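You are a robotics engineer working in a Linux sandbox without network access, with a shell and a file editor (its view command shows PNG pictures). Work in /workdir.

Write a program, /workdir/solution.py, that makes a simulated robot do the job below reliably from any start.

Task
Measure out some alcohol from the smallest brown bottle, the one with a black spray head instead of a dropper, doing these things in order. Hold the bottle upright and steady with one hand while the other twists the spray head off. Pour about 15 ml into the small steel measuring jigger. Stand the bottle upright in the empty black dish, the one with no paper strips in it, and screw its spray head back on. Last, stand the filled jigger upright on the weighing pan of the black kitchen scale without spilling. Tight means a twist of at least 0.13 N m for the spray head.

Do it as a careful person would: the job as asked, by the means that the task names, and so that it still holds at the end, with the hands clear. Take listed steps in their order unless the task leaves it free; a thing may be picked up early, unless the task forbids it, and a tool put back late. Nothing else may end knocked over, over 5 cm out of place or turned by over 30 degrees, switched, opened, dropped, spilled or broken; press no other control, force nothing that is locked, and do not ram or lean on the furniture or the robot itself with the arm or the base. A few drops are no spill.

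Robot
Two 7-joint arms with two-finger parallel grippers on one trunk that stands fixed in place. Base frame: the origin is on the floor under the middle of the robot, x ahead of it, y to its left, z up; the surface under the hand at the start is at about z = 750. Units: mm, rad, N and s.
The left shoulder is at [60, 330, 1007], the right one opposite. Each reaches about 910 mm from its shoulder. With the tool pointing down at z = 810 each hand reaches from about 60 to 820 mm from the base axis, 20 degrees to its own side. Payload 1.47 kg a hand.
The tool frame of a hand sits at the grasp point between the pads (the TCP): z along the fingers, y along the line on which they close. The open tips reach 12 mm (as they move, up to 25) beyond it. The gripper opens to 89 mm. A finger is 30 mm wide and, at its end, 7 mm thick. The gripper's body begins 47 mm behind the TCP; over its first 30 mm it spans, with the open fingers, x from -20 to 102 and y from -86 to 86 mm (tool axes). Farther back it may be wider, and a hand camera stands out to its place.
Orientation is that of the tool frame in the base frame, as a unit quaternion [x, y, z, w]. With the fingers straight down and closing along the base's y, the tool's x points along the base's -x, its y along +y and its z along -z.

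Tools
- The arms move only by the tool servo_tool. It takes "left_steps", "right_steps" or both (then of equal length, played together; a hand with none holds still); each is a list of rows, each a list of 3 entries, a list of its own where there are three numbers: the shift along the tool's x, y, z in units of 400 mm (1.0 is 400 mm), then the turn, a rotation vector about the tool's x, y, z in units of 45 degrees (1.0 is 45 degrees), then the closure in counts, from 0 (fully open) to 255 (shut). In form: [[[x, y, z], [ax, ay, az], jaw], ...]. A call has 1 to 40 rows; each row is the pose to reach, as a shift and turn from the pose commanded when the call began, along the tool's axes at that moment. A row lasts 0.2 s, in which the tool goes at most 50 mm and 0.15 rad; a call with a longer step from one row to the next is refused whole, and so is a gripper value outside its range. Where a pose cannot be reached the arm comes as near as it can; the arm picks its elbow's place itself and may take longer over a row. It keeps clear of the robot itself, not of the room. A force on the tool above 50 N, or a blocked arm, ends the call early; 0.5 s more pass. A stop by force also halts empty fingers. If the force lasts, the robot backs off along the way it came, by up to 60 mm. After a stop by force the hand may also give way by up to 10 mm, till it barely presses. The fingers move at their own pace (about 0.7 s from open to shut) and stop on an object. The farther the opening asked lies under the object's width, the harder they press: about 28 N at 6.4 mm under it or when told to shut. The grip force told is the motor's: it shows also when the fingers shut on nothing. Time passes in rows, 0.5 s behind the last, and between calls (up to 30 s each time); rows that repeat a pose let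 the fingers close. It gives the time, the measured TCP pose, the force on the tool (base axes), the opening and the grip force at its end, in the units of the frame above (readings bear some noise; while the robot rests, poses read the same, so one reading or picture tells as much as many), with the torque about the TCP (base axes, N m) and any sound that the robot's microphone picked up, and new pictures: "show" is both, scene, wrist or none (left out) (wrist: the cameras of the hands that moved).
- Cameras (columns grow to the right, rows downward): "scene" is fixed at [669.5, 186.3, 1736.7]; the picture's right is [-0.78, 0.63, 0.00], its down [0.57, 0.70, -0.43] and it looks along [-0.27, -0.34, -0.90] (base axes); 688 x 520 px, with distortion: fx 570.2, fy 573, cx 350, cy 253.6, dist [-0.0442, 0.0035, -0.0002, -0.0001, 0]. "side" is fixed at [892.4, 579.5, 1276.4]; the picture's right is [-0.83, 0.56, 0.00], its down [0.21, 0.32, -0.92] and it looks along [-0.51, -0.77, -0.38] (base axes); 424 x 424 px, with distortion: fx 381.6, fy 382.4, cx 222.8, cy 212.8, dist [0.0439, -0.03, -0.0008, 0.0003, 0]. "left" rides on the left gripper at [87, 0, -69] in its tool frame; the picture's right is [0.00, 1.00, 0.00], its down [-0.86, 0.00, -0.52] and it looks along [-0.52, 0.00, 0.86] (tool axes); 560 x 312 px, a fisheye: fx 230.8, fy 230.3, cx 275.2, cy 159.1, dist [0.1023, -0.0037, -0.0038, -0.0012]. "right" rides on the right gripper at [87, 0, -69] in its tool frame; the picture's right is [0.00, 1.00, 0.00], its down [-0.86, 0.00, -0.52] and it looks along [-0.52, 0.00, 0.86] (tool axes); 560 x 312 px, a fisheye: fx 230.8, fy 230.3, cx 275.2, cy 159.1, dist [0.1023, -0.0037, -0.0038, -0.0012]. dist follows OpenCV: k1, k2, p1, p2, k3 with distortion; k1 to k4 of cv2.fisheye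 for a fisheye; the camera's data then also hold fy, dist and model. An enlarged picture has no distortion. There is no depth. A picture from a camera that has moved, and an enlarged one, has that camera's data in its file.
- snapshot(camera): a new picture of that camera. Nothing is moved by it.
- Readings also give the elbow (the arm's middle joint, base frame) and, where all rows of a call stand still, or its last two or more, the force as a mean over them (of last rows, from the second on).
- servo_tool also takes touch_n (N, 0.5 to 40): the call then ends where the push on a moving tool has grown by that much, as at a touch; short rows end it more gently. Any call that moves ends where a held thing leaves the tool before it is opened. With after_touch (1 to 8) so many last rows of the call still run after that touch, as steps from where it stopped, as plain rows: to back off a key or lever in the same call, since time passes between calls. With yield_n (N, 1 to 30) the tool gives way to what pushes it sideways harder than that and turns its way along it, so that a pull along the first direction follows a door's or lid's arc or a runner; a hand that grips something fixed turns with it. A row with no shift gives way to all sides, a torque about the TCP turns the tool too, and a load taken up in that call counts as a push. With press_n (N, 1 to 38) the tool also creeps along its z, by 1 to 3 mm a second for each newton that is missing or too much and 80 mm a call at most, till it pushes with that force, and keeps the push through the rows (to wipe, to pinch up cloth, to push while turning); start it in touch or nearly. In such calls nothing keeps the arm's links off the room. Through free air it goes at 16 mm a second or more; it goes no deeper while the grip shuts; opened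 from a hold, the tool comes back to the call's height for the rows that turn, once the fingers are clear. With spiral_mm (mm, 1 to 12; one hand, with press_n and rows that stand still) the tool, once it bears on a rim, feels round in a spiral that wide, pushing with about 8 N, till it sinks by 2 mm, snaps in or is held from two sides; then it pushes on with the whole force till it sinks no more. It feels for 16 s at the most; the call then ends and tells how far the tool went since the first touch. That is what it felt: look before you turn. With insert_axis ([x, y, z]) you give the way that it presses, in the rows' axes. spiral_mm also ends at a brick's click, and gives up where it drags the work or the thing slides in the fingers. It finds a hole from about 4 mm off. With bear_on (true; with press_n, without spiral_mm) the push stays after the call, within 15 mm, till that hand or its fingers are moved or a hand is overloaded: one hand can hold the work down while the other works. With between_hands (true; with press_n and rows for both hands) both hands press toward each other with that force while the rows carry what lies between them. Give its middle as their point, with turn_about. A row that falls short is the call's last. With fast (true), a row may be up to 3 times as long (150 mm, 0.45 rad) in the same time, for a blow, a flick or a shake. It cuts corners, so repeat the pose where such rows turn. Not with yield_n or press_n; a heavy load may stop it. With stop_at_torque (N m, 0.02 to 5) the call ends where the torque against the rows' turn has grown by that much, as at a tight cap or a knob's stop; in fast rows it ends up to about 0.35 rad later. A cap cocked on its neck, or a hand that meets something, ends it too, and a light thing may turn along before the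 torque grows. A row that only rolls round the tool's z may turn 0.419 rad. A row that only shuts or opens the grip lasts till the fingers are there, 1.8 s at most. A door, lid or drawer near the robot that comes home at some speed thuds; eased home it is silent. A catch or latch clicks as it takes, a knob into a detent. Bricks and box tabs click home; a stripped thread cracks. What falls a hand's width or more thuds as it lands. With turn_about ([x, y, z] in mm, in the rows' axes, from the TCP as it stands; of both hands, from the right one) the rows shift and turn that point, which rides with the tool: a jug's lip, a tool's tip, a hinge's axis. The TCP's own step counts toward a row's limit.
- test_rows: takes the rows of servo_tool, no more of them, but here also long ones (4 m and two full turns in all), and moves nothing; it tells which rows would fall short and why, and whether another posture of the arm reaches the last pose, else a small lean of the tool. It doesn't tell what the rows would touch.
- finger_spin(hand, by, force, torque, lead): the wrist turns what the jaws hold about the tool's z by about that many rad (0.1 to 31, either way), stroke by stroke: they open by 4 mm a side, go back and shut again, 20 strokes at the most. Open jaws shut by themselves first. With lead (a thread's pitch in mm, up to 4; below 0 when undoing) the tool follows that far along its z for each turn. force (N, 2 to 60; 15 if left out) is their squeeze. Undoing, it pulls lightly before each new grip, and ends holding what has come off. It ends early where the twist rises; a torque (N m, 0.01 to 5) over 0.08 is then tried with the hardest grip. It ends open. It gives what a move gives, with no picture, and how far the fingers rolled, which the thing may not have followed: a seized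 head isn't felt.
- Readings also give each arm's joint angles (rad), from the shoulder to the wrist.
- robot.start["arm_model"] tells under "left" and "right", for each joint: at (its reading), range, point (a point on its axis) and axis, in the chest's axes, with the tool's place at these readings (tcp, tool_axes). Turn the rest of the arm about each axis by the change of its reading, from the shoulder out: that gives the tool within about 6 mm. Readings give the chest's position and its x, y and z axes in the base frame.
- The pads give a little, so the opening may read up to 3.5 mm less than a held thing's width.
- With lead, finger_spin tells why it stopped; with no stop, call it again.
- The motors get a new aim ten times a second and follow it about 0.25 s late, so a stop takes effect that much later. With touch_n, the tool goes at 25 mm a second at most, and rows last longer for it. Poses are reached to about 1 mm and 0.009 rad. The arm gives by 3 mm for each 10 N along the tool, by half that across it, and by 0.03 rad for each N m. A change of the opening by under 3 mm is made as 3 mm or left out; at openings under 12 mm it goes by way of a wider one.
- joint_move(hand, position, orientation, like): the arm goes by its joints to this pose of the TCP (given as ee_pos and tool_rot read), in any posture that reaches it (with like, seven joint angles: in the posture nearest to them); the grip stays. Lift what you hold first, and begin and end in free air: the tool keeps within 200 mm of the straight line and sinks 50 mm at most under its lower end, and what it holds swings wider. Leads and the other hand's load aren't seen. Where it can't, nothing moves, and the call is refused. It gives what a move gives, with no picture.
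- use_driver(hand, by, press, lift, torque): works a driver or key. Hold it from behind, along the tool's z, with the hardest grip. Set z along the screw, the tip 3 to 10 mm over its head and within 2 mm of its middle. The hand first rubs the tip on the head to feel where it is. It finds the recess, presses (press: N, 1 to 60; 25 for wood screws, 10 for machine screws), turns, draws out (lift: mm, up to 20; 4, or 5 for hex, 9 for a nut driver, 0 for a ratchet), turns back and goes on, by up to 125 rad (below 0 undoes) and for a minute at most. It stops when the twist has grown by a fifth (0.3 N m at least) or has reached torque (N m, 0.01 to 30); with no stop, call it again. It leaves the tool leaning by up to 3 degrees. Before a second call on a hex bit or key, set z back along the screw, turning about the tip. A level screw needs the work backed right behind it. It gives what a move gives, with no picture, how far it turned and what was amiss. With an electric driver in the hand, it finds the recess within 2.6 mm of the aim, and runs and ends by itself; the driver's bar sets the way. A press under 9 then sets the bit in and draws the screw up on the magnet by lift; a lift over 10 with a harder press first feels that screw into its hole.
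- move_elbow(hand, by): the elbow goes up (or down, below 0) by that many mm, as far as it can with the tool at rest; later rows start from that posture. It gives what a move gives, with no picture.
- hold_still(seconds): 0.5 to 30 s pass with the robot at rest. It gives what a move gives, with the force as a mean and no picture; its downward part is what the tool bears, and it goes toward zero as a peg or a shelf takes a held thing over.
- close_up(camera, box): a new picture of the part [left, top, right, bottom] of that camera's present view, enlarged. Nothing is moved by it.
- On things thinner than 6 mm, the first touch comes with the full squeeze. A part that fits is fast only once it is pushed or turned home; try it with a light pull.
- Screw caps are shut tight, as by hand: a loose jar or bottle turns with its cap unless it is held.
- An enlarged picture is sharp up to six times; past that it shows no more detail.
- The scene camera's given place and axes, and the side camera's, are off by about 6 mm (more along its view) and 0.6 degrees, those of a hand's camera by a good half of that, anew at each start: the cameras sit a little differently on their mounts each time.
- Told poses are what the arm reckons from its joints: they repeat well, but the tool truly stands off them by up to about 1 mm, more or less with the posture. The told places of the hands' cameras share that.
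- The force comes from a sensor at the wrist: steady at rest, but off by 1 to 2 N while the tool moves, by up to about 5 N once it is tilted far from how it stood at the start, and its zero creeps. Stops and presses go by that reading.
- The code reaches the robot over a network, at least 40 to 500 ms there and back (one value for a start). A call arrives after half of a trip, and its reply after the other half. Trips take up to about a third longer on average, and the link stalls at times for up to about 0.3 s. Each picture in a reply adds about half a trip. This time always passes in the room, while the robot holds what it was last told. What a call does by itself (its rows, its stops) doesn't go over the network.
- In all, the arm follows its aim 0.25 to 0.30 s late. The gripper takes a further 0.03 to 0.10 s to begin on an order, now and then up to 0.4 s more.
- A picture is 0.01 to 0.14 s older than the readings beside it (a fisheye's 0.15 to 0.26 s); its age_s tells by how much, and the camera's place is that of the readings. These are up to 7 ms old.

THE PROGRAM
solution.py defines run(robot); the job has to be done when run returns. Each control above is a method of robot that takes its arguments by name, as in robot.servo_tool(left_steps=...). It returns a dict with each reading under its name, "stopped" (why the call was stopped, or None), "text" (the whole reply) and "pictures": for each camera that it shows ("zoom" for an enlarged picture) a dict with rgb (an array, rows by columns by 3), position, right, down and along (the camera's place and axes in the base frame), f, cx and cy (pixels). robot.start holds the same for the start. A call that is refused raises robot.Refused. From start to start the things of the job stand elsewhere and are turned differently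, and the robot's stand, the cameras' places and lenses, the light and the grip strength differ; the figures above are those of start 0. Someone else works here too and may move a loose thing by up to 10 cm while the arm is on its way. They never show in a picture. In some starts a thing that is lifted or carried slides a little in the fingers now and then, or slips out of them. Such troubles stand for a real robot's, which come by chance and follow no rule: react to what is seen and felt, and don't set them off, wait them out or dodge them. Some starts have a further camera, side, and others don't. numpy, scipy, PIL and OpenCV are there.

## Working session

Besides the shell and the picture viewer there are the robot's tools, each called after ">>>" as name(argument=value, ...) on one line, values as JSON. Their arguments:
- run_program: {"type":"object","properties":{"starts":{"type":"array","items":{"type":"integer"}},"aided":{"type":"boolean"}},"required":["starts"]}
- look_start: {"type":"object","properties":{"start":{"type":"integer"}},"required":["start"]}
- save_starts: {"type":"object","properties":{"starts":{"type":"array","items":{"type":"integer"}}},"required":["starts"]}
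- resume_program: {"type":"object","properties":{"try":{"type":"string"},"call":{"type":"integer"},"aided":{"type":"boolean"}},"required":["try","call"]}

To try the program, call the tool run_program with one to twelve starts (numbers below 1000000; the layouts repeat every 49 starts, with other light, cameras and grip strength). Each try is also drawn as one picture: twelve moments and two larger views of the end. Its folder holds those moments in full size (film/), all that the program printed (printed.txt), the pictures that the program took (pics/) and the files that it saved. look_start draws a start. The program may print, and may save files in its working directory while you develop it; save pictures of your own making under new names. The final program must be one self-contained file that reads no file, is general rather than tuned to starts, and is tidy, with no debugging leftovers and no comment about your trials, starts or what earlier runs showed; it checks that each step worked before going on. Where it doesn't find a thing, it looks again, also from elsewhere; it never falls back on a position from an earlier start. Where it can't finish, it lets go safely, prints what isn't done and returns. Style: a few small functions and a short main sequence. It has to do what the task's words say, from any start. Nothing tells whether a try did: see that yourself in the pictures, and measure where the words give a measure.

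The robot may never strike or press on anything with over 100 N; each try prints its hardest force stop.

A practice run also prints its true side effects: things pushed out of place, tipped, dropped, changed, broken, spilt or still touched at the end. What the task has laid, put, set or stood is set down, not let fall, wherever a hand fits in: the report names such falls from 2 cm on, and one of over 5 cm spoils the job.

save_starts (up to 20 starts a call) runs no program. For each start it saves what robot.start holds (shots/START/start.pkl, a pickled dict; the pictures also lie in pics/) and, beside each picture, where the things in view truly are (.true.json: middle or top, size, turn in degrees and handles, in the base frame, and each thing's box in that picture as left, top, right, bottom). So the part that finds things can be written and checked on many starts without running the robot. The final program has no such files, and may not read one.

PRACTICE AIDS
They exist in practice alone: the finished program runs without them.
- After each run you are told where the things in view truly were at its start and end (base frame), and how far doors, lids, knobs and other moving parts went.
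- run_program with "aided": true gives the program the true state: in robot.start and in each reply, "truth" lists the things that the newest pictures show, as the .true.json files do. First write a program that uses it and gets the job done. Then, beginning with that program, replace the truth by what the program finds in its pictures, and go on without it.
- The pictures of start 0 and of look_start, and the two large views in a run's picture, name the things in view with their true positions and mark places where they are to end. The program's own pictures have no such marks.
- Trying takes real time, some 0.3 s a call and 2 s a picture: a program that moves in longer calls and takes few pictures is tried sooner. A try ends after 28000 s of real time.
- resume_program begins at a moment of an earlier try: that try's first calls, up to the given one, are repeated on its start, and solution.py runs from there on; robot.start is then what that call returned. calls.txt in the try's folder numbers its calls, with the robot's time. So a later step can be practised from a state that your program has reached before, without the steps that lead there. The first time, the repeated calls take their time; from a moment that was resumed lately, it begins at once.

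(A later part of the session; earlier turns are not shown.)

>>> run_program(starts=[89,90,91,92,93,94,95,96,97,154,155,156], aided=true)

```text
start 89: the program ran to its end; ended at 374 s after 214 calls; force stops 0; side effects: none; picture: runs/079_start89/film.png
truly, at the start (base frame, mm): spray bottle middle [725.0, -144.0, 790.0], turned -50.0 degrees; jigger middle [788.0, -92.0, 793.0], turned -82.0 degrees; empty dish middle [323.0, -147.0, 765.0], turned 173.0 degrees; kitchen scale pan top [388.0, 130.0, 768.0], turned -90.0 degrees; kitchen scale middle [370.0, 130.0, 759.0], turned -90.0 degrees; kitchen scale tare button middle [284.0, 75.0, 769.0], slid to -0.0 (shut 0.0, open 2.0); spray button middle [725.0, -144.0, 854.0], slid to -0.0 (shut 0.0, open 4.0); spray head middle [725.0, -144.0, 801.0], turned -50.0 degrees; candle jar middle [689.0, -401.0, 798.0], turned -20.0 degrees; scent strip middle [733.0, -299.0, 783.0], turned -120.0 degrees
truly, at the end (base frame, mm): spray bottle middle [323.0, -149.0, 795.0], turned -113.0 degrees; jigger middle [385.0, 129.0, 811.0], turned -123.0 degrees; empty dish middle [323.0, -147.0, 765.0], turned 173.0 degrees; kitchen scale pan top [388.0, 130.0, 768.0], turned -90.0 degrees; used glove middle [591.0, 398.0, 764.0]; ink pad middle [560.0, 675.0, 758.0], turned -90.0 degrees; metal sheet middle [629.0, -488.0, 751.0], turned -93.0 degrees; scent menu middle [620.0, 397.0, 751.0], turned -88.0 degrees; candle jar middle [689.0, -401.0, 798.0], turned -20.0 degrees; rubber stamp middle [495.0, 785.0, 789.0], turned -90.0 degrees; metal sheet middle [633.0, 324.0, 750.0], turned -89.0 degrees; fork middle [712.0, 551.0, 757.0], turned 150.0 degrees
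truly, parts that move: kitchen scale tare button slides from 0 (shut) to 2 (open) mm: -0 at the start, -0 to -0 on the way, -0 at the end; spray button slides from 0 (shut) to 4 (open) mm: -0 at the start, -0 to -0 on the way, -0 at the end

start 90: the program ran to its end; ended at 366 s after 210 calls; force stops 0; side effects: none; picture: runs/079_start90/film.png
truly, at the start (base frame, mm): spray bottle middle [775.0, -144.0, 790.0], turned -50.0 degrees; jigger middle [773.0, 97.0, 793.0], turned -90.0 degrees; empty dish middle [453.0, -263.0, 765.0], turned -4.0 degrees; kitchen scale pan top [438.0, 130.0, 768.0], turned -90.0 degrees; kitchen scale tare button middle [334.0, 75.0, 769.0], slid to -0.0 (shut 0.0, open 2.0); kitchen scale middle [420.0, 130.0, 759.0], turned -90.0 degrees
truly, at the end (base frame, mm): spray bottle middle [454.0, -265.0, 795.0], turned -80.0 degrees; jigger middle [435.0, 129.0, 811.0], turned -77.0 degrees; empty dish middle [453.0, -263.0, 765.0], turned -4.0 degrees; kitchen scale pan top [438.0, 130.0, 768.0], turned -90.0 degrees; spray button middle [454.0, -265.0, 859.0], slid to -0.0 (shut 0.0, open 4.0); spray head middle [454.0, -265.0, 806.0], turned -20.0 degrees; ink pad middle [610.0, 675.0, 758.0], turned -90.0 degrees; used glove middle [641.0, 398.0, 764.0]; metal sheet middle [679.0, -488.0, 751.0], turned -93.0 degrees; rubber stamp middle [545.0, 785.0, 789.0], turned -90.0 degrees; scent menu middle [670.0, 397.0, 751.0], turned -88.0 degrees; candle jar middle [739.0, -401.0, 798.0], turned -20.0 degrees
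truly, parts that move: kitchen scale tare button slides from 0 (shut) to 2 (open) mm: -0 at the start, -0 to -0 on the way, -0 at the end; spray button slides from 0 (shut) to 4 (open) mm: -0 at the start, -0 to -0 on the way, -0 at the end

start 91: the program ran to its end; ended at 526 s after 260 calls; force stops 0; side effects: none; picture: runs/079_start91/film.png
truly, at the start (base frame, mm): spray bottle middle [725.0, -194.0, 790.0], turned -50.0 degrees; jigger middle [754.0, -84.0, 793.0], turned -78.0 degrees; empty dish middle [273.0, -381.0, 765.0], turned 58.0 degrees; kitchen scale pan top [388.0, 80.0, 768.0], turned -90.0 degrees; kitchen scale middle [370.0, 80.0, 759.0], turned -90.0 degrees; kitchen scale tare button middle [284.0, 25.0, 769.0], slid to -0.0 (shut 0.0, open 2.0); record card middle [598.0, 64.0, 751.0], turned -88.0 degrees; spray button middle [725.0, -194.0, 854.0], slid to -0.0 (shut 0.0, open 4.0); spray head middle [725.0, -194.0, 801.0], turned -50.0 degrees; paper straw middle [611.0, 229.0, 756.0], turned 177.0 degrees; instruction card middle [635.0, 213.0, 752.0], turned -90.0 degrees; scent menu middle [640.0, 220.0, 751.0], turned -91.0 degrees
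truly, at the end (base frame, mm): spray bottle middle [273.0, -379.0, 795.0], turned -123.0 degrees; jigger middle [387.0, 75.0, 811.0], turned -24.0 degrees; empty dish middle [273.0, -381.0, 765.0], turned 58.0 degrees; kitchen scale pan top [388.0, 80.0, 768.0], turned -90.0 degrees; spray button middle [273.0, -379.0, 859.0], slid to -0.0 (shut 0.0, open 4.0); spray head middle [273.0, -379.0, 806.0], turned -53.0 degrees; ink pad middle [560.0, 625.0, 758.0], turned -90.0 degrees; rubber stamp middle [495.0, 735.0, 789.0], turned -90.0 degrees; metal sheet middle [629.0, -538.0, 751.0], turned -93.0 degrees; candle jar middle [689.0, -451.0, 798.0], turned -20.0 degrees; used glove middle [591.0, 348.0, 764.0]; scent menu middle [620.0, 347.0, 751.0], turned -88.0 degrees; dial middle [520.0, 825.0, 798.0], turned to 0.0 degrees (shut 0.0, open 355.0); fork middle [712.0, 501.0, 757.0], turned 150.0 degrees; gift card middle [610.0, 745.0, 750.0], turned -86.0 degrees
truly, parts that move: kitchen scale tare button slides from 0 (shut) to 2 (open) mm: -0 at the start, -0 to -0 on the way, -0 at the end; spray button slides from 0 (shut) to 4 (open) mm: -0 at the start, -0 to -0 on the way, -0 at the end; dial turns from 0 (shut) to 355 (open) degrees: 0 at the start, 0 to 0 on the way, 0 at the end

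start 92: the program ran to its end; ended at 363 s after 221 calls; force stops 0; side effects: none; picture: runs/079_start92/film.png
truly, at the start (base frame, mm): spray bottle middle [725.0, -144.0, 790.0], turned -50.0 degrees; jigger middle [919.0, 131.0, 793.0], turned -85.0 degrees; empty dish middle [281.0, -41.0, 765.0], turned 169.0 degrees; kitchen scale pan top [388.0, 130.0, 768.0], turned -90.0 degrees; kitchen scale middle [370.0, 130.0, 759.0], turned -90.0 degrees; kitchen scale tare button middle [284.0, 75.0, 769.0], slid to -0.0 (shut 0.0, open 2.0)
truly, at the end (base frame, mm): spray bottle middle [283.0, -39.0, 795.0], turned -12.0 degrees; jigger middle [515.0, -62.0, 793.0], turned -153.0 degrees; empty dish middle [281.0, -41.0, 765.0], turned 169.0 degrees; kitchen scale pan top [388.0, 130.0, 768.0], turned -90.0 degrees; spray head middle [447.0, -512.0, 763.0], turned -86.0 degrees; spray button middle [406.0, -546.0, 760.0], slid to -0.0 (shut 0.0, open 4.0); used glove middle [591.0, 398.0, 764.0]; ink pad middle [560.0, 675.0, 758.0], turned -90.0 degrees; metal sheet middle [629.0, -488.0, 751.0], turned -93.0 degrees; scent menu middle [620.0, 397.0, 751.0], turned -88.0 degrees; candle jar middle [689.0, -401.0, 798.0], turned -20.0 degrees; rubber stamp middle [495.0, 785.0, 789.0], turned -90.0 degrees; metal sheet middle [633.0, 324.0, 750.0], turned -89.0 degrees; fork middle [712.0, 551.0, 757.0], turned 150.0 degrees
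truly, parts that move: kitchen scale tare button slides from 0 (shut) to 2 (open) mm: -0 at the start, -0 to -0 on the way, -0 at the end; spray button slides from 0 (shut) to 4 (open) mm: -0 at the start, -0 to -0 on the way, -0 at the end
Not done: screwing the spray head on; standing 15 ml on the scale (the right arm finds no way).

start 93: the program ran to its end; ended at 451 s after 212 calls; force stops 0; side effects: none; picture: runs/079_start93/film.png
truly, at the start (base frame, mm): spray bottle middle [725.0, -144.0, 790.0], turned -50.0 degrees; jigger middle [723.0, 97.0, 793.0], turned -90.0 degrees; empty dish middle [252.0, -80.0, 765.0], turned 5.0 degrees; kitchen scale pan top [388.0, 130.0, 768.0], turned -90.0 degrees; kitchen scale middle [370.0, 130.0, 759.0], turned -90.0 degrees; kitchen scale tare button middle [284.0, 75.0, 769.0], slid to -0.0 (shut 0.0, open 2.0); spray button middle [725.0, -144.0, 854.0], slid to -0.0 (shut 0.0, open 4.0); spray head middle [725.0, -144.0, 801.0], turned -50.0 degrees; record card middle [598.0, 114.0, 751.0], turned -88.0 degrees; scent strip middle [733.0, -299.0, 783.0], turned -120.0 degrees; candle jar middle [689.0, -401.0, 798.0], turned -20.0 degrees
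truly, at the end (base frame, mm): spray bottle middle [251.0, -80.0, 795.0], turned -91.0 degrees; jigger middle [385.0, 127.0, 811.0], turned -119.0 degrees; empty dish middle [252.0, -80.0, 765.0], turned 5.0 degrees; kitchen scale pan top [388.0, 130.0, 768.0], turned -90.0 degrees; used glove middle [591.0, 398.0, 764.0]; ink pad middle [560.0, 675.0, 758.0], turned -90.0 degrees; metal sheet middle [629.0, -488.0, 751.0], turned -93.0 degrees; scent menu middle [620.0, 397.0, 751.0], turned -88.0 degrees; candle jar middle [689.0, -401.0, 798.0], turned -20.0 degrees; rubber stamp middle [495.0, 785.0, 789.0], turned -90.0 degrees; metal sheet middle [633.0, 324.0, 750.0], turned -89.0 degrees; fork middle [712.0, 551.0, 757.0], turned 150.0 degrees
truly, parts that move: kitchen scale tare button slides from 0 (shut) to 2 (open) mm: -0 at the start, -0 to -0 on the way, -0 at the end; spray button slides from 0 (shut) to 4 (open) mm: -0 at the start, -0 to -0 on the way, -0 at the end

start 94: the program ran to its end; ended at 301 s after 177 calls; force stops 0; side effects: none; picture: runs/079_start94/film.png
truly, at the start (base frame, mm): spray bottle middle [725.0, -144.0, 790.0], turned -50.0 degrees; jigger middle [711.0, 132.0, 793.0], turned -115.0 degrees; empty dish middle [300.0, -84.0, 765.0], turned 112.0 degrees; kitchen scale pan top [388.0, 130.0, 768.0], turned -90.0 degrees; kitchen scale middle [370.0, 130.0, 759.0], turned -90.0 degrees; kitchen scale tare button middle [284.0, 75.0, 769.0], slid to -0.0 (shut 0.0, open 2.0); record card middle [598.0, 114.0, 751.0], turned -88.0 degrees
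truly, at the end (base frame, mm): spray bottle middle [300.0, -84.0, 795.0], turned 50.0 degrees; jigger middle [512.0, -59.0, 793.0], turned -101.0 degrees; empty dish middle [300.0, -84.0, 765.0], turned 112.0 degrees; kitchen scale pan top [388.0, 130.0, 768.0], turned -90.0 degrees; spray head middle [431.0, 527.0, 762.0], turned -133.0 degrees; spray button middle [391.0, 562.0, 761.0], slid to -0.0 (shut 0.0, open 4.0); used glove middle [591.0, 398.0, 764.0]; ink pad middle [560.0, 675.0, 758.0], turned -90.0 degrees; metal sheet middle [629.0, -488.0, 751.0], turned -93.0 degrees; scent menu middle [620.0, 397.0, 751.0], turned -88.0 degrees; candle jar middle [689.0, -401.0, 798.0], turned -20.0 degrees; rubber stamp middle [495.0, 785.0, 789.0], turned -90.0 degrees; metal sheet middle [633.0, 324.0, 750.0], turned -89.0 degrees; fork middle [712.0, 551.0, 757.0], turned 150.0 degrees
truly, parts that move: kitchen scale tare button slides from 0 (shut) to 2 (open) mm: -0 at the start, -0 to -0 on the way, -0 at the end; spray button slides from 0 (shut) to 4 (open) mm: -0 at the start, -0 to -0 on the way, -0 at the end
Not done: screwing the spray head on; standing 15 ml on the scale (the left arm finds no way).

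start 95: the program ran to its end; ended at 182 s after 90 calls; force stops 0; side effects: jigger tipped; picture: runs/079_start95/film.png
truly, at the start (base frame, mm): spray bottle middle [725.0, -144.0, 790.0], turned -50.0 degrees; jigger middle [704.0, 110.0, 793.0], turned -149.0 degrees; empty dish middle [431.0, -110.0, 765.0], turned 6.0 degrees; kitchen scale pan top [388.0, 130.0, 768.0], turned -90.0 degrees; spray button middle [725.0, -144.0, 854.0], slid to -0.0 (shut 0.0, open 4.0); spray head middle [725.0, -144.0, 801.0], turned -50.0 degrees; kitchen scale middle [370.0, 130.0, 759.0], turned -90.0 degrees; kitchen scale tare button middle [284.0, 75.0, 769.0], slid to -0.0 (shut 0.0, open 2.0); candle jar middle [689.0, -401.0, 798.0], turned -20.0 degrees
truly, at the end (base frame, mm): spray bottle middle [571.0, -21.0, 790.0], turned 26.0 degrees; jigger middle [761.0, 164.0, 770.0], turned 131.0 degrees; empty dish middle [431.0, -110.0, 765.0], turned 6.0 degrees; kitchen scale pan top [388.0, 130.0, 768.0], turned -90.0 degrees; used glove middle [591.0, 398.0, 764.0]; ink pad middle [560.0, 675.0, 758.0], turned -90.0 degrees; metal sheet middle [629.0, -488.0, 751.0], turned -93.0 degrees; scent menu middle [620.0, 397.0, 751.0], turned -88.0 degrees; candle jar middle [689.0, -401.0, 798.0], turned -20.0 degrees; rubber stamp middle [495.0, 785.0, 789.0], turned -90.0 degrees; metal sheet middle [633.0, 324.0, 750.0], turned -89.0 degrees; fork middle [712.0, 551.0, 757.0], turned 150.0 degrees
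truly, parts that move: spray button slides from 0 (shut) to 4 (open) mm: -0 at the start, -0 to -0 on the way, -0 at the end; kitchen scale tare button slides from 0 (shut) to 2 (open) mm: -0 at the start, -0 to -0 on the way, -0 at the end
Not done: twisting the spray head off; pouring and standing the bottle in the dish; screwing the spray head on; standing 15 ml on the scale (cannot reach the jigger).

start 96: the program ran to its end; ended at 398 s after 223 calls; force stops 0; side effects: none; picture: runs/079_start96/film.png
truly, at the start (base frame, mm): spray bottle middle [725.0, -144.0, 790.0], turned -50.0 degrees; jigger middle [703.0, 129.0, 793.0], turned 118.0 degrees; empty dish middle [256.0, -157.0, 765.0], turned 19.0 degrees; kitchen scale pan top [388.0, 130.0, 768.0], turned -90.0 degrees; kitchen scale middle [370.0, 130.0, 759.0], turned -90.0 degrees; kitchen scale tare button middle [284.0, 75.0, 769.0], slid to -0.0 (shut 0.0, open 2.0); record card middle [598.0, 114.0, 751.0], turned -88.0 degrees; paper straw middle [611.0, 279.0, 756.0], turned 177.0 degrees; instruction card middle [635.0, 263.0, 752.0], turned -90.0 degrees; scent menu middle [640.0, 270.0, 751.0], turned -91.0 degrees; metal sheet middle [633.0, 324.0, 750.0], turned -89.0 degrees; used glove middle [591.0, 398.0, 764.0]; paper straw middle [695.0, 16.0, 754.0], turned -92.0 degrees; scent menu middle [620.0, 397.0, 751.0], turned -88.0 degrees; scent strip middle [732.0, 241.0, 752.0], turned 95.0 degrees
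truly, at the end (base frame, mm): spray bottle middle [253.0, -157.0, 795.0], turned -174.0 degrees; jigger middle [387.0, 127.0, 811.0], turned 79.0 degrees; empty dish middle [256.0, -157.0, 765.0], turned 19.0 degrees; kitchen scale pan top [388.0, 130.0, 768.0], turned -90.0 degrees; used glove middle [591.0, 398.0, 764.0]; ink pad middle [560.0, 675.0, 758.0], turned -90.0 degrees; metal sheet middle [629.0, -488.0, 751.0], turned -93.0 degrees; scent menu middle [620.0, 397.0, 751.0], turned -88.0 degrees; candle jar middle [689.0, -401.0, 798.0], turned -20.0 degrees; rubber stamp middle [495.0, 785.0, 789.0], turned -90.0 degrees; metal sheet middle [633.0, 324.0, 750.0], turned -89.0 degrees; fork middle [712.0, 552.0, 757.0], turned 150.0 degrees
truly, parts that move: kitchen scale tare button slides from 0 (shut) to 2 (open) mm: -0 at the start, -0 to -0 on the way, -0 at the end; spray button slides from 0 (shut) to 4 (open) mm: -0 at the start, -0 to -0 on the way, -0 at the end

start 97: the program ran to its end; ended at 367 s after 212 calls; force stops 0; side effects: none; picture: runs/079_start97/film.png
truly, at the start (base frame, mm): spray bottle middle [725.0, -144.0, 790.0], turned -50.0 degrees; jigger middle [701.0, 116.0, 793.0], turned 154.0 degrees; empty dish middle [332.0, -99.0, 765.0], turned -115.0 degrees; kitchen scale pan top [388.0, 130.0, 768.0], turned -90.0 degrees; kitchen scale middle [370.0, 130.0, 759.0], turned -90.0 degrees; kitchen scale tare button middle [284.0, 75.0, 769.0], slid to -0.0 (shut 0.0, open 2.0); record card middle [598.0, 114.0, 751.0], turned -88.0 degrees
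truly, at the end (base frame, mm): spray bottle middle [330.0, -102.0, 795.0], turned -117.0 degrees; jigger middle [386.0, 127.0, 811.0], turned -170.0 degrees; empty dish middle [332.0, -99.0, 765.0], turned -115.0 degrees; kitchen scale pan top [388.0, 130.0, 768.0], turned -90.0 degrees; used glove middle [591.0, 398.0, 764.0]; ink pad middle [560.0, 675.0, 758.0], turned -90.0 degrees; metal sheet middle [629.0, -488.0, 751.0], turned -93.0 degrees; scent menu middle [620.0, 397.0, 751.0], turned -88.0 degrees; candle jar middle [689.0, -401.0, 798.0], turned -20.0 degrees; rubber stamp middle [495.0, 785.0, 789.0], turned -90.0 degrees; metal sheet middle [633.0, 324.0, 750.0], turned -89.0 degrees; fork middle [712.0, 551.0, 757.0], turned 150.0 degrees
truly, parts that move: kitchen scale tare button slides from 0 (shut) to 2 (open) mm: -0 at the start, -0 to -0 on the way, -0 at the end; spray button slides from 0 (shut) to 4 (open) mm: -0 at the start, -0 to -0 on the way, -0 at the end

start 154: the program ran to its end; ended at 414 s after 210 calls; force stops 0; side effects: none; picture: runs/079_start154/film.png
truly, at the start (base frame, mm): spray bottle middle [725.0, -94.0, 790.0], turned -50.0 degrees; jigger middle [746.0, -11.0, 793.0], turned 56.0 degrees; empty dish middle [406.0, -218.0, 765.0], turned -76.0 degrees; kitchen scale pan top [388.0, 180.0, 768.0], turned -90.0 degrees; kitchen scale tare button middle [284.0, 125.0, 769.0], slid to -0.0 (shut 0.0, open 2.0); kitchen scale middle [370.0, 180.0, 759.0], turned -90.0 degrees
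truly, at the end (base frame, mm): spray bottle middle [408.0, -219.0, 795.0], turned -73.0 degrees; jigger middle [384.0, 178.0, 811.0], turned 125.0 degrees; empty dish middle [406.0, -218.0, 765.0], turned -76.0 degrees; kitchen scale pan top [388.0, 180.0, 768.0], turned -90.0 degrees; used glove middle [591.0, 448.0, 764.0]; spray button middle [408.0, -219.0, 859.0], slid to -0.0 (shut 0.0, open 4.0); scent menu middle [620.0, 447.0, 751.0], turned -88.0 degrees; spray head middle [408.0, -219.0, 806.0], turned -14.0 degrees; metal sheet middle [629.0, -438.0, 751.0], turned -93.0 degrees; ink pad middle [560.0, 725.0, 758.0], turned -90.0 degrees; metal sheet middle [633.0, 374.0, 750.0], turned -89.0 degrees; paper straw middle [611.0, 329.0, 756.0], turned 177.0 degrees; candle jar middle [689.0, -351.0, 798.0], turned -20.0 degrees; scent menu middle [640.0, 320.0, 751.0], turned -91.0 degrees; instruction card middle [635.0, 313.0, 752.0], turned -90.0 degrees
truly, parts that move: kitchen scale tare button slides from 0 (shut) to 2 (open) mm: -0 at the start, -0 to -0 on the way, -0 at the end; spray button slides from 0 (shut) to 4 (open) mm: -0 at the start, -0 to -0 on the way, -0 at the end

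start 155: the program ran to its end; ended at 372 s after 214 calls; force stops 0; side effects: none; picture: runs/079_start155/film.png
truly, at the start (base frame, mm): spray bottle middle [725.0, -144.0, 790.0], turned -50.0 degrees; jigger middle [780.0, -57.0, 793.0], turned 102.0 degrees; empty dish middle [331.0, -86.0, 765.0], turned -23.0 degrees; kitchen scale pan top [388.0, 130.0, 768.0], turned -90.0 degrees; kitchen scale middle [370.0, 130.0, 759.0], turned -90.0 degrees; kitchen scale tare button middle [284.0, 75.0, 769.0], slid to -0.0 (shut 0.0, open 2.0); spray button middle [725.0, -144.0, 854.0], slid to -0.0 (shut 0.0, open 4.0); spray head middle [725.0, -144.0, 801.0], turned -50.0 degrees; candle jar middle [689.0, -401.0, 798.0], turned -20.0 degrees
truly, at the end (base frame, mm): spray bottle middle [330.0, -85.0, 795.0], turned -78.0 degrees; jigger middle [387.0, 128.0, 811.0], turned 154.0 degrees; empty dish middle [331.0, -86.0, 765.0], turned -23.0 degrees; kitchen scale pan top [388.0, 130.0, 768.0], turned -90.0 degrees; used glove middle [591.0, 398.0, 764.0]; ink pad middle [560.0, 675.0, 758.0], turned -90.0 degrees; metal sheet middle [629.0, -488.0, 751.0], turned -93.0 degrees; scent menu middle [620.0, 397.0, 751.0], turned -88.0 degrees; candle jar middle [689.0, -401.0, 798.0], turned -20.0 degrees; rubber stamp middle [495.0, 785.0, 789.0], turned -90.0 degrees; metal sheet middle [633.0, 324.0, 750.0], turned -89.0 degrees; fork middle [712.0, 551.0, 757.0], turned 150.0 degrees
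truly, parts that move: kitchen scale tare button slides from 0 (shut) to 2 (open) mm: -0 at the start, -0 to -0 on the way, -0 at the end; spray button slides from 0 (shut) to 4 (open) mm: -0 at the start, -0 to -0 on the way, -0 at the end

start 156: the program ran to its end; ended at 376 s after 222 calls; force stops 0; side effects: none; picture: runs/079_start156/film.png
truly, at the start (base frame, mm): spray bottle middle [725.0, -144.0, 790.0], turned -50.0 degrees; jigger middle [706.0, 121.0, 793.0], turned 142.0 degrees; empty dish middle [321.0, -231.0, 765.0], turned 114.0 degrees; kitchen scale pan top [388.0, 130.0, 768.0], turned -90.0 degrees; kitchen scale middle [370.0, 130.0, 759.0], turned -90.0 degrees; kitchen scale tare button middle [284.0, 75.0, 769.0], slid to -0.0 (shut 0.0, open 2.0); record card middle [598.0, 114.0, 751.0], turned -88.0 degrees; paper straw middle [611.0, 279.0, 756.0], turned 177.0 degrees; instruction card middle [635.0, 263.0, 752.0], turned -90.0 degrees
truly, at the end (base frame, mm): spray bottle middle [319.0, -233.0, 795.0], turned -71.0 degrees; jigger middle [385.0, 130.0, 811.0], turned 120.0 degrees; empty dish middle [321.0, -231.0, 765.0], turned 114.0 degrees; kitchen scale pan top [388.0, 130.0, 768.0], turned -90.0 degrees; used glove middle [591.0, 398.0, 764.0]; ink pad middle [560.0, 675.0, 758.0], turned -90.0 degrees; spray button middle [319.0, -233.0, 859.0], slid to -0.0 (shut 0.0, open 4.0); metal sheet middle [629.0, -488.0, 751.0], turned -93.0 degrees; spray head middle [319.0, -233.0, 806.0], turned -11.0 degrees; scent menu middle [620.0, 397.0, 751.0], turned -88.0 degrees; candle jar middle [689.0, -401.0, 798.0], turned -20.0 degrees; rubber stamp middle [495.0, 785.0, 789.0],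 turned -90.0 degrees; metal sheet middle [633.0, 324.0, 750.0], turned -89.0 degrees; fork middle [712.0, 551.0, 757.0], turned 150.0 degrees
truly, parts that move: kitchen scale tare button slides from 0 (shut) to 2 (open) mm: -0 at the start, -0 to -0 on the way, -0 at the end; spray button slides from 0 (shut) to 4 (open) mm: -0 at the start, -0 to -0 on the way, -0 at the end
```

```bash
cd /workdir && python ev.py 79; cat lg.py | head -30; for s in 92 94; do echo == $s; tail -42 runs/079_start$s/log.txt | cut -c1-260; done
```

```text
89 | slid(0.88,0.3) final 16.83 | pour 80 [10.7, 12.0, 14.2, 16.1] turned 362.32
90 | slid(0.79,0.3) final 15.29 | pour 79 [10.0, 11.0, 12.7, 14.5] turned 361.66
91 | 91:LOSS 91:heard slid(0.82,0.0) 170:search fallen head final 14.92 | pour 78 [8.7, 10.3, 13.1, 13.8] turned 362.49
92 | 24:LOSS 24:heard 31:search fallen jigger 31:search jigger slid(0.75,-30.3) slid(0.87,0.7) FAILED the right arm finds no way | pour 79 [10.0, 11.3, 12.7, 14.5] turned 
93 | slid(0.83,-1.0) final 14.92 | pour 78 [9.7, 12.0, 13.1, 14.5] turned 361.74
94 | slid(0.92,-1.0) FAILED the left arm finds no way 156:LOSS | pour 78 [9.7, 11.3, 12.4, 13.8] turned 
95 | 22:LOSS 29:search jigger 29:search fallen jigger 36:search jigger 36:search fallen jigger 46:search jigger 46:search fallen jigger 56:search jigger 56:search fallen jigger 64:search jigger 64:search fallen jigger FAILED cannot reach the jigger  | pour  [] turned 
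96 | slid(0.89,0.0) final 14.92 | pour 79 [12.4, 13.4, 14.2, 14.5] turned 361.93
97 | slid(0.89,0.6) final 16.06 | pour 80 [12.0, 12.0, 14.2, 16.1] turned 361.52
154 | slid(0.90,-0.4) final 16.06 | pour 79 [10.7, 11.7, 13.1, 15.3] turned 362.97
155 | slid(0.91,-2.0) final 15.29 | pour 79 [12.7, 13.4, 14.5, 14.9] turned 361.92
156 | slid(0.82,-1.4) final 15.29 | pour 79 [10.3, 11.0, 12.4, 14.5] turned 361.50
import sys,re,glob
d=sorted(glob.glob('/workdir/runs/%03d_*'%int(sys.argv[1].split('_')[0])+(('t'+sys.argv[1].split('_')[1]) if '_' in sys.argv[1] else '')))[0]
a,b=(int(sys.argv[2]),int(sys.argv[3])) if len(sys.argv)>3 else (0,9999)
n=0
for l in open(d+'/log.txt'):
    if l[0]!='#': n=int(l.split()[0])
    if not a<=n<=b: continue
    l=l.rstrip()
    if 'None' in l[:12] and '[' not in l: continue
    if 'q' not in sys.argv: l=re.sub(r' q \[.*?\]','',l)
    l=re.sub(r'stopped in row \d+ \(\w+ hand\): (.{0,22})[^\[]*?(  |$)',r'STOP \1 ',l)
    print(re.sub(r' +',' ',l).replace('[ ','[').replace(', ',',').replace('servo ',''))
== 92
# level 0.82 [514.9 -61.7 752. ] 57.00 0.84 v51
# pour 79 14.54
185 298.6 l servo [501.7 -62.  912.2   6.3  15. ] F [ 0.6 -1.6 -0.2] Tz 0.26 w 37.3 q [ 0.5  0.5  0.6  2.1 -1.9  1.3  2.4]   bottle[512, -61, 870, 0, -20]
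186 None l test_ every row is in reach
# bring bottle 1.68 [110.8 -80.9 935.3  13.8  45. ] 6.26 | true [512, -61, 870, 0, -20]
187 303.1 l servo [110.4 -82.  934.7  13.8  44.7] F [ 1.2 -0.4 -0.1] Tz 0.08 w 37.3 q [ 0.8  0.2  1.1  2.1 -0.8  1.5  2.5]   bottle[118, -81, 881, 30, -15]
188 None l close 
# fine dish 0.89 [280.2 -40.2 750.    0. ] | true [281, -41, 750, 0, 169] v52
189 305.4 l servo [272.9 -41.6 936.6  13.9  15.3] F [ 0.6 -1.5 -0.3] Tz 0.25 w 37.3 q [ 0.8  0.3  0.9  2.3 -1.3  1.7  2.6]   bottle[283, -39, 894, 0, -12]
190 307.6 l servo [272.4 -42.3 841.7  13.8  14.9] F [ 0.5 -1.3 -0.3] Tz 0.21 w 37.3 q [ 0.9  0.6  0.8  2.2 -1.4  1.8  2.8]   bottle[282, -40, 799, 0, -12]
191 313.1 l servo [272.8 -42.3 797.6  13.8  14.9] F [ 0.  -1.3  1.1] Tz 0.23 w 37.3 q [ 0.9  0.8  0.7  2.2 -1.5  1.8  2.9] stopped in row 25 (left hand): the force on the tool changed by as muc  bottle[283, -40, 755, 1, -12]
192 314.3 l servo [272.8 -42.3 797.6  13.8  14.9] F [ 0.3 -1.5  0.6] Tz 0.23 w 54.0 q [ 0.9  0.8  0.7  2.2 -1.5  1.8  2.9]   bottle[283, -41, 755, 0, -12]
193 315.2 l servo [273.5 -41.4 797.3  14.   15.3] F [ 0.2 -1.2  0.7] Tz 0.2 w 54.0 q [ 0.9  0.7  0.7  2.2 -1.5  1.8  2.9]  
194 316.4 l servo [272.7 -41.8 797.   13.9  15. ] F [ 0.5 -1.6  0.5] Tz 0.21 w 37.3 q [ 0.9  0.8  0.7  2.2 -1.5  1.8  2.9]   bottle[283, -40, 755, 0, -12]
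195 None l close 
# neck bottle 0.91 [281.4 -39.7 755.    0. ] [280.2 -40.2 755.    0. ] | true [283, -40, 755, 0, -12] v53
196 318.9 r joint [ 360.8 -280.  1049.2   13.8   90.1] F [-0.2 -0.2 -0.3] Tz 0.01 w 22.0 q [-0.5 -0.7  0.5  2.3  0.3  1.5 -0.4]   bottle[283, -39, 755, 0, -12] head[361, -280, 967, 0, -3]
197 None r test_ right hand would fall short: row 1, 2, 3, 4, 5 (row 1: the arm would meet the other arm; short by 8.0 mm and 0.0 rad; no clear posture reaches the last pose from here; it does with the tool turned by [0.262, 0.07, 0.0] rad about the base axes)
198 320.5 r joint [ 360.6 -279.9 1048.9   13.9   89.9] F [-0.1 -0.1  0. ] Tz 0.01 w 22.0 q [ 0.1 -0.6  0.1  2.3  0.   1.4 -0.1]   bottle[283, -40, 755, 0, -12] head[361, -280, 966, 0, -3]
199 None r test_ right hand would fall short: row 1, 2, 3, 4, 5 (row 1: the arm would meet the other arm; short by 8.0 mm and 0.0 rad; no clear posture reaches the last pose from here; it does with the tool turned by [0.262, 0.07, 0.0] rad about the base axes)
200 322.0 r joint [ 360.5 -279.2 1048.9   14.    90. ] F [-0.2  0.1  0. ] Tz 0.0 w 22.0 q [ 0.6 -0.6 -0.3  2.3 -0.2  1.4  0.1]   head[361, -279, 967, 0, -3]
201 None r test_ right hand would fall short: row 1, 2, 3, 4, 5 (row 1: the arm would meet the other arm; short by 7.0 mm and 0.0 rad; no clear posture reaches the last pose from here; it does with the tool turned by [0.262, 0.07, 0.0] rad about the base axes)
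202 324.2 r joint [ 360.4 -279.7 1049.    14.1   90. ] F [0.1 0.  0.2] Tz 0.01 w 22.0 q [ 1.8 -1.3 -0.8  2.2 -0.8  2.   0.9]   head[361, -280, 967, 0, -3]
203 None r test_ right hand would fall short: row 1, 2, 3, 4, 5 (row 1: the arm would meet the other arm; short by 7.0 mm and 0.0 rad; no clear posture reaches the last pose from here; it does with the tool turned by [0.262, 0.052, 0.0] rad about the base axes
# refused joint_move [ 360.7 -279.8 1049. ] [-1.4  1.3  2.4  2.2 -0.8  1.9  0.9] it found no way there; nothing moved
# refused joint_move [ 353.1 -237.6 1023.4] [ 0.2 -0.   0.8  2.2 -0.8  1.9  0.9] it found no way there; nothing moved
204 326.3 r joint [ 318.8 -286.1 1167.5  -16.5   58.2] F [-0.1  0.2  0.1] Tz 0.02 w 22.0 q [ 0.9 -0.7  0.   2.2 -0.8  1.9  0.9]   bottle[283, -39, 755, 0, -12] head[334, -315, 1104, 51, -8]
# refused joint_move [ 353.1 -237.6 1023.4] [ 0.2 -0.   0.8  2.2 -0.8  1.9  0.9] it found no way there; nothing moved
# FAILED the right arm finds no way
205 328.8 r joint [ 440.3 -519.9 1100.5   39.9   65.1] F [0.1 0.1 0.3] Tz 0.01 w 22.0 q [ 1.  -1.  -1.   2.  -0.6  1.4 -0.6]   bottle[283, -40, 755, 0, -12] head[454, -508, 1020, 25, 21]
206 335.4 r servo [ 439.5 -519.3  980.3   39.8   65.2] F [ 0.3 -0.2  0.1] Tz 0.03 w 22.0 q [ 0.9 -1.1 -1.2  2.3 -0.7  1.2 -0.6]   head[453, -507, 900, 25, 21]
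207 342.0 r servo [ 440.8 -519.5  861.7   39.9   65. ] F [ 0.  -0.3  0.2] Tz 0.01 w 22.0 q [ 0.9 -1.1 -1.5  2.4 -1.   0.9 -0.6]   head[455, -508, 782, 25, 21]
208 344.9 r servo [ 440.8 -519.3  823.6   39.8   65. ] F [0.3 0.2 0.8] Tz 0.01 w 22.0 q [ 1.  -1.1 -1.6  2.4 -1.1  0.8 -0.6] stopped in row 12 (right hand): the force on the tool changed by as mu  bottle[283, -39, 755, 0, -12] head[454, -507, 744, 25, 21]
209 346.0 r servo [ 440.3 -520.1  823.7   39.8   65. ] F [0.  0.  0.1] Tz 0.0 w 59.9 q [ 1.  -1.1 -1.6  2.4 -1.1  0.8 -0.6]   head[447, -512, 749, 93, -86]
210 348.8 r servo [ 441.1 -519.8 1009.9   40.    65.1] F [ 0.1 -0.1  0. ] Tz 0.01 w 59.9 q [ 0.9 -1.1 -1.2  2.2 -0.7  1.2 -0.7]   bottle[283, -40, 755, 0, -12]
211 350.2 r servo [ 441.  -519.9 1009.8   40.    65.1] F [-0.1 -0.2 -0.1] Tz 0.0 w 88.7 q [ 0.9 -1.1 -1.2  2.2 -0.7  1.2 -0.7]  
212 351.2 r joint [ 440.1 -520.2 1100.6   39.8   64.9] F [0.4 0.  0.4] Tz 0.01 w 88.7 q [ 0.9 -1.  -1.   2.  -0.5  1.4 -0.7]   bottle[283, -39, 755, 0, -12]
213 352.2 l servo [272.5 -41.6 797.1  13.9  15. ] F [-0.2 -1.3  0.7] Tz 0.23 w 37.3 q [ 0.9  0.8  0.7  2.2 -1.5  1.8  2.9] stopped in row 2 (left hand): the force on the tool changed by as much 
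214 353.4 l servo [272.5 -41.7 797.   13.8  14.7] F [ 0.2 -1.3  0.2] Tz 0.2 w 59.9 q [ 0.9  0.8  0.7  2.2 -1.5  1.8  2.9]  
215 356.9 l servo [ 273.6  -41.  1010.1   14.    15.5] F [ 0.1 -1.3  0.1] Tz 0.19 w 59.9 q [ 0.7  0.1  1.   2.2 -1.2  1.7  2.4]  
216 358.1 l servo [ 273.6  -41.1 1010.    14.    15.5] F [ 0.1 -1.4  0.2] Tz 0.2 w 88.7 q [ 0.7  0.1  1.   2.2 -1.2  1.7  2.4]  
217 362.8 l joint [ 439.6  520.6 1100.3  -39.9   64.9] F [ 0.7 -1.1  1.3] Tz 0.03 w 88.7 q [ 0.5 -0.5 -0.9  2.  -0.   1.2 -1.1]  
== 94
139 None r test_ every row is in reach
# bring bottle 1.00 [ 403.3 -223.8  935.3  126.3   45. ] 85.64 | true [511, -64, 870, 0, 7]
140 239.2 r servo [ 403.3 -224.7  935.4  126.1   45.3] F [ 1.1  1.1 -1.1] Tz 0.18 w 36.4 q [-1.5  0.7  1.6  2.2 -0.   1.3 -1.9]   bottle[400, -221, 884, 30, 46]
141 None r close  bottle[400, -220, 884, 30, 46]
# fine dish 0.92 [298.8 -82.2 750.    0. ] | true [300, -84, 750, 0, 112] v41
142 241.7 r servo [302.4 -88.5 937.4 126.3  14.8] F [ 1.2  1.9 -1.4] Tz 0.32 w 36.4 q [-1.3  1.   1.5  2.5  0.3  1.1 -2. ]   bottle[298, -83, 895, 0, 48]
143 244.1 r servo [304.2 -88.2 841.7 126.3  15.1] F [ 1.   2.  -1.5] Tz 0.32 w 36.0 q [-1.1  1.1  1.2  2.5  0.2  0.9 -2.1]   bottle[300, -83, 798, 2, 50]
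144 249.6 r servo [303.5 -88.  798.9 126.3  15.3] F [ 1.2  2.  -0.2] Tz 0.33 w 36.0 q [-1.1  1.1  1.1  2.4  0.1  0.9 -2.2] stopped in row 24 (right hand): the force on the tool changed by as mu  bottle[299, -83, 755, 2, 50]
145 250.9 r servo [303.5 -88.  798.9 126.3  15.3] F [ 1.1  2.1 -0.6] Tz 0.34 w 54.4 q [-1.1  1.1  1.1  2.4  0.1  0.9 -2.2]   bottle[301, -84, 755, 0, 50]
146 252.0 r servo [304.3 -88.8 796.6 126.3  14.8] F [ 1.2  2.1 -0.6] Tz 0.35 w 54.4 q [-1.1  1.1  1.1  2.4  0.1  0.9 -2.2]  
147 253.9 r servo [304.2 -88.7 796.7 126.3  14.8] F [ 1.1  2.2 -0.6] Tz 0.34 w 36.0 q [-1.1  1.1  1.1  2.4  0.1  0.9 -2.2]  
148 None r close 
# neck bottle 0.93 [299.9 -82.9 755.    0. ] [298.8 -82.2 755.    0. ] | true [301, -84, 755, 0, 50] v42
# refused joint_move [ 370.   218.5 1049. ] [ 2.  -1.3 -0.8  2.2 -0.9  1.9 -2.8] it found no way there; nothing moved
# refused joint_move [ 370.   218.5 1049. ] [-0.7  1.7  2.5  2.1 -1.1  2.4 -2.5] it found no way there; nothing moved
# refused joint_move [ 370.   218.5 1049. ] [-1.   0.4  1.7  1.8  2.8 -1.4 -0.2] it found no way there; nothing moved
# refused joint_move [ 370.   218.5 1049. ] [ 1.8  0.3 -1.7  1.8 -2.8 -1.4 -1. ] it found no way there; nothing moved
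149 258.6 l joint [ 667.3  457.6 1284.9 -143.8  169.9] F [-0.3  0.3  0.7] Tz -0.09 w 22.1 q [ 1.6  0.4 -2.1  1.9 -1.   0.  -1.4]   bottle[300, -84, 755, 0, 50] head[701, 479, 1257, 81, 134]
# refused joint_move [ 370.   218.5 1049. ] [ 1.8  0.3 -1.7  1.8 -2.8 -1.4 -1. ] it found no way there; nothing moved
# refused joint_move [ 604.6  181.6 1143.9] [ 1.7  0.4 -1.9  1.9 -1.9 -0.7 -1.2] it found no way there; nothing moved
# refused joint_move [ 370.   218.5 1049. ] [-1.3 -0.1  1.6  1.8 -3.  -1.3 -0.7] it found no way there; nothing moved
# refused joint_move [ 611.9  191.9 1077.6] [ 0.2  0.1 -0.3  1.9 -2.  -0.6 -1. ] it found no way there; nothing moved
150 261.4 l joint [ 708.9  317.3 1108.  -170.8  153.4] F [0.4 0.2 0. ] Tz -0.06 w 22.1 q [ 0.9  0.2 -1.1  1.9 -1.5 -0.3 -1.3]   head[746, 318, 1059, 64, 118]
151 263.2 l joint [ 612.   191.2 1077.6  159.5  142.7] F [ 0.1  0.1 -0.4] Tz -0.04 w 22.1 q [ 0.1  0.1 -0.2  1.9 -2.  -0.6 -1. ]   head[640, 172, 1018, 55, 95]
# refused joint_move [ 370.   218.5 1049. ] [-1.3 -0.1  1.6  1.8 -3.  -1.3 -0.7] it found no way there; nothing moved
152 265.3 l joint [ 470.1  158.3 1075.1  136.9  125.8] F [ 0.1  0.2 -0.4] Tz -0.03 w 22.1 q [-0.5  0.   0.5  1.8 -2.5 -1.  -0.9]   head[483, 137, 1001, 37, 75]
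# refused joint_move [ 370.   218.5 1049. ] [-1.3 -0.1  1.6  1.8 -3.  -1.3 -0.7] it found no way there; nothing moved
# FAILED the left arm finds no way
# refused joint_move [ 440.  520. 1100.] [-1.   0.3  0.4  1.4 -2.8 -1.4  1.8] it found no way there; nothing moved
153 268.1 l joint [ 494.1  340.2 1092.5 -129.6   85.1] F [ 0.   0.1 -0.4] Tz -0.02 w 22.1 q [-0.6  0.1  0.3  1.6 -2.6 -1.2  0.4]   head[508, 324, 1015, 32, 175]
154 270.6 l joint [ 440.1  520.5 1099.7  -40.    64.9] F [ 0.2  0.1 -0.1] Tz -0.03 w 22.1 q [-0.9  0.3  0.2  1.4 -2.8 -1.4  1.7]   head[453, 509, 1019, 25, -101]
155 277.3 l servo [440.1 519.8 980.6 -40.1  64.9] F [ 0.2  0.1 -0.2] Tz -0.04 w 22.1 q [-1.   0.3  0.3  1.7 -2.7 -1.1  1.5]   head[453, 509, 900, 25, -101]
156 283.2 l servo [439.5 519.9 873.7 -40.1  64.9] F [ 0.4  0.3 -0.1] Tz -0.04 w 0.0 q [-1.   0.4  0.3  1.9 -2.7 -0.8  1.4] stopped in row 27 (left hand): the held thing left the tool; the comma  head[432, 527, 746, 91, -131]
157 285.0 l servo [439.4 520.1 873.8 -40.   64.8] F [0.3 0.3 0. ] Tz -0.04 w 60.0 q [-1.   0.4  0.3  1.9 -2.7 -0.8  1.4]   head[431, 527, 746, 91, -133]
158 287.5 l servo [ 439.4  519.4 1010.2  -40.    64.8] F [0.  0.1 0. ] Tz -0.02 w 60.0 q [-0.9  0.2  0.2  1.7 -2.7 -1.2  1.6]  
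159 289.0 l servo [ 439.3  519.4 1010.   -40.    64.8] F [ 0.1  0.1 -0.1] Tz -0.03 w 88.8 q [-0.9  0.2  0.2  1.7 -2.7 -1.2  1.6]  
160 290.3 l joint [ 439.5  519.8 1100.1  -40.    64.8] F [0.1 0.1 0. ] Tz -0.03 w 88.8 q [-0.9  0.2  0.2  1.4 -2.8 -1.4  1.7]  
161 291.4 r servo [304.  -89.  796.7 126.3  14.8] F [ 1.5  1.9 -0.2] Tz 0.35 w 36.0 q [-1.1  1.1  1.1  2.4  0.1  0.9 -2.2] stopped in row 2 (right hand): the force on the tool changed by as muc 
162 292.9 r servo [304.  -89.  796.7 126.3  14.8] F [ 1.   2.4 -0.8] Tz 0.35 w 60.4 q [-1.1  1.1  1.1  2.4  0.1  0.9 -2.2]  
163 296.6 r servo [ 302.6  -89.1 1009.6  126.2   14.7] F [ 0.8  2.3 -0.9] Tz 0.32 w 60.4 q [-1.5  0.9  1.7  2.5  0.4  1.2 -1.9]  
164 298.2 r servo [ 302.7  -89.2 1009.5  126.4   14.6] F [ 0.9  2.4 -0.9] Tz 0.34 w 88.8 q [-1.5  0.9  1.7  2.5  0.4  1.2 -1.9]  
165 300.5 r joint [ 439.8 -520.9 1100.    40.    65.1] F [ 0.5 -0.6 -0.7] Tz 0.01 w 88.8 q [-2.3  0.8  2.1  2.  -0.4  1.3 -0.8]  
```

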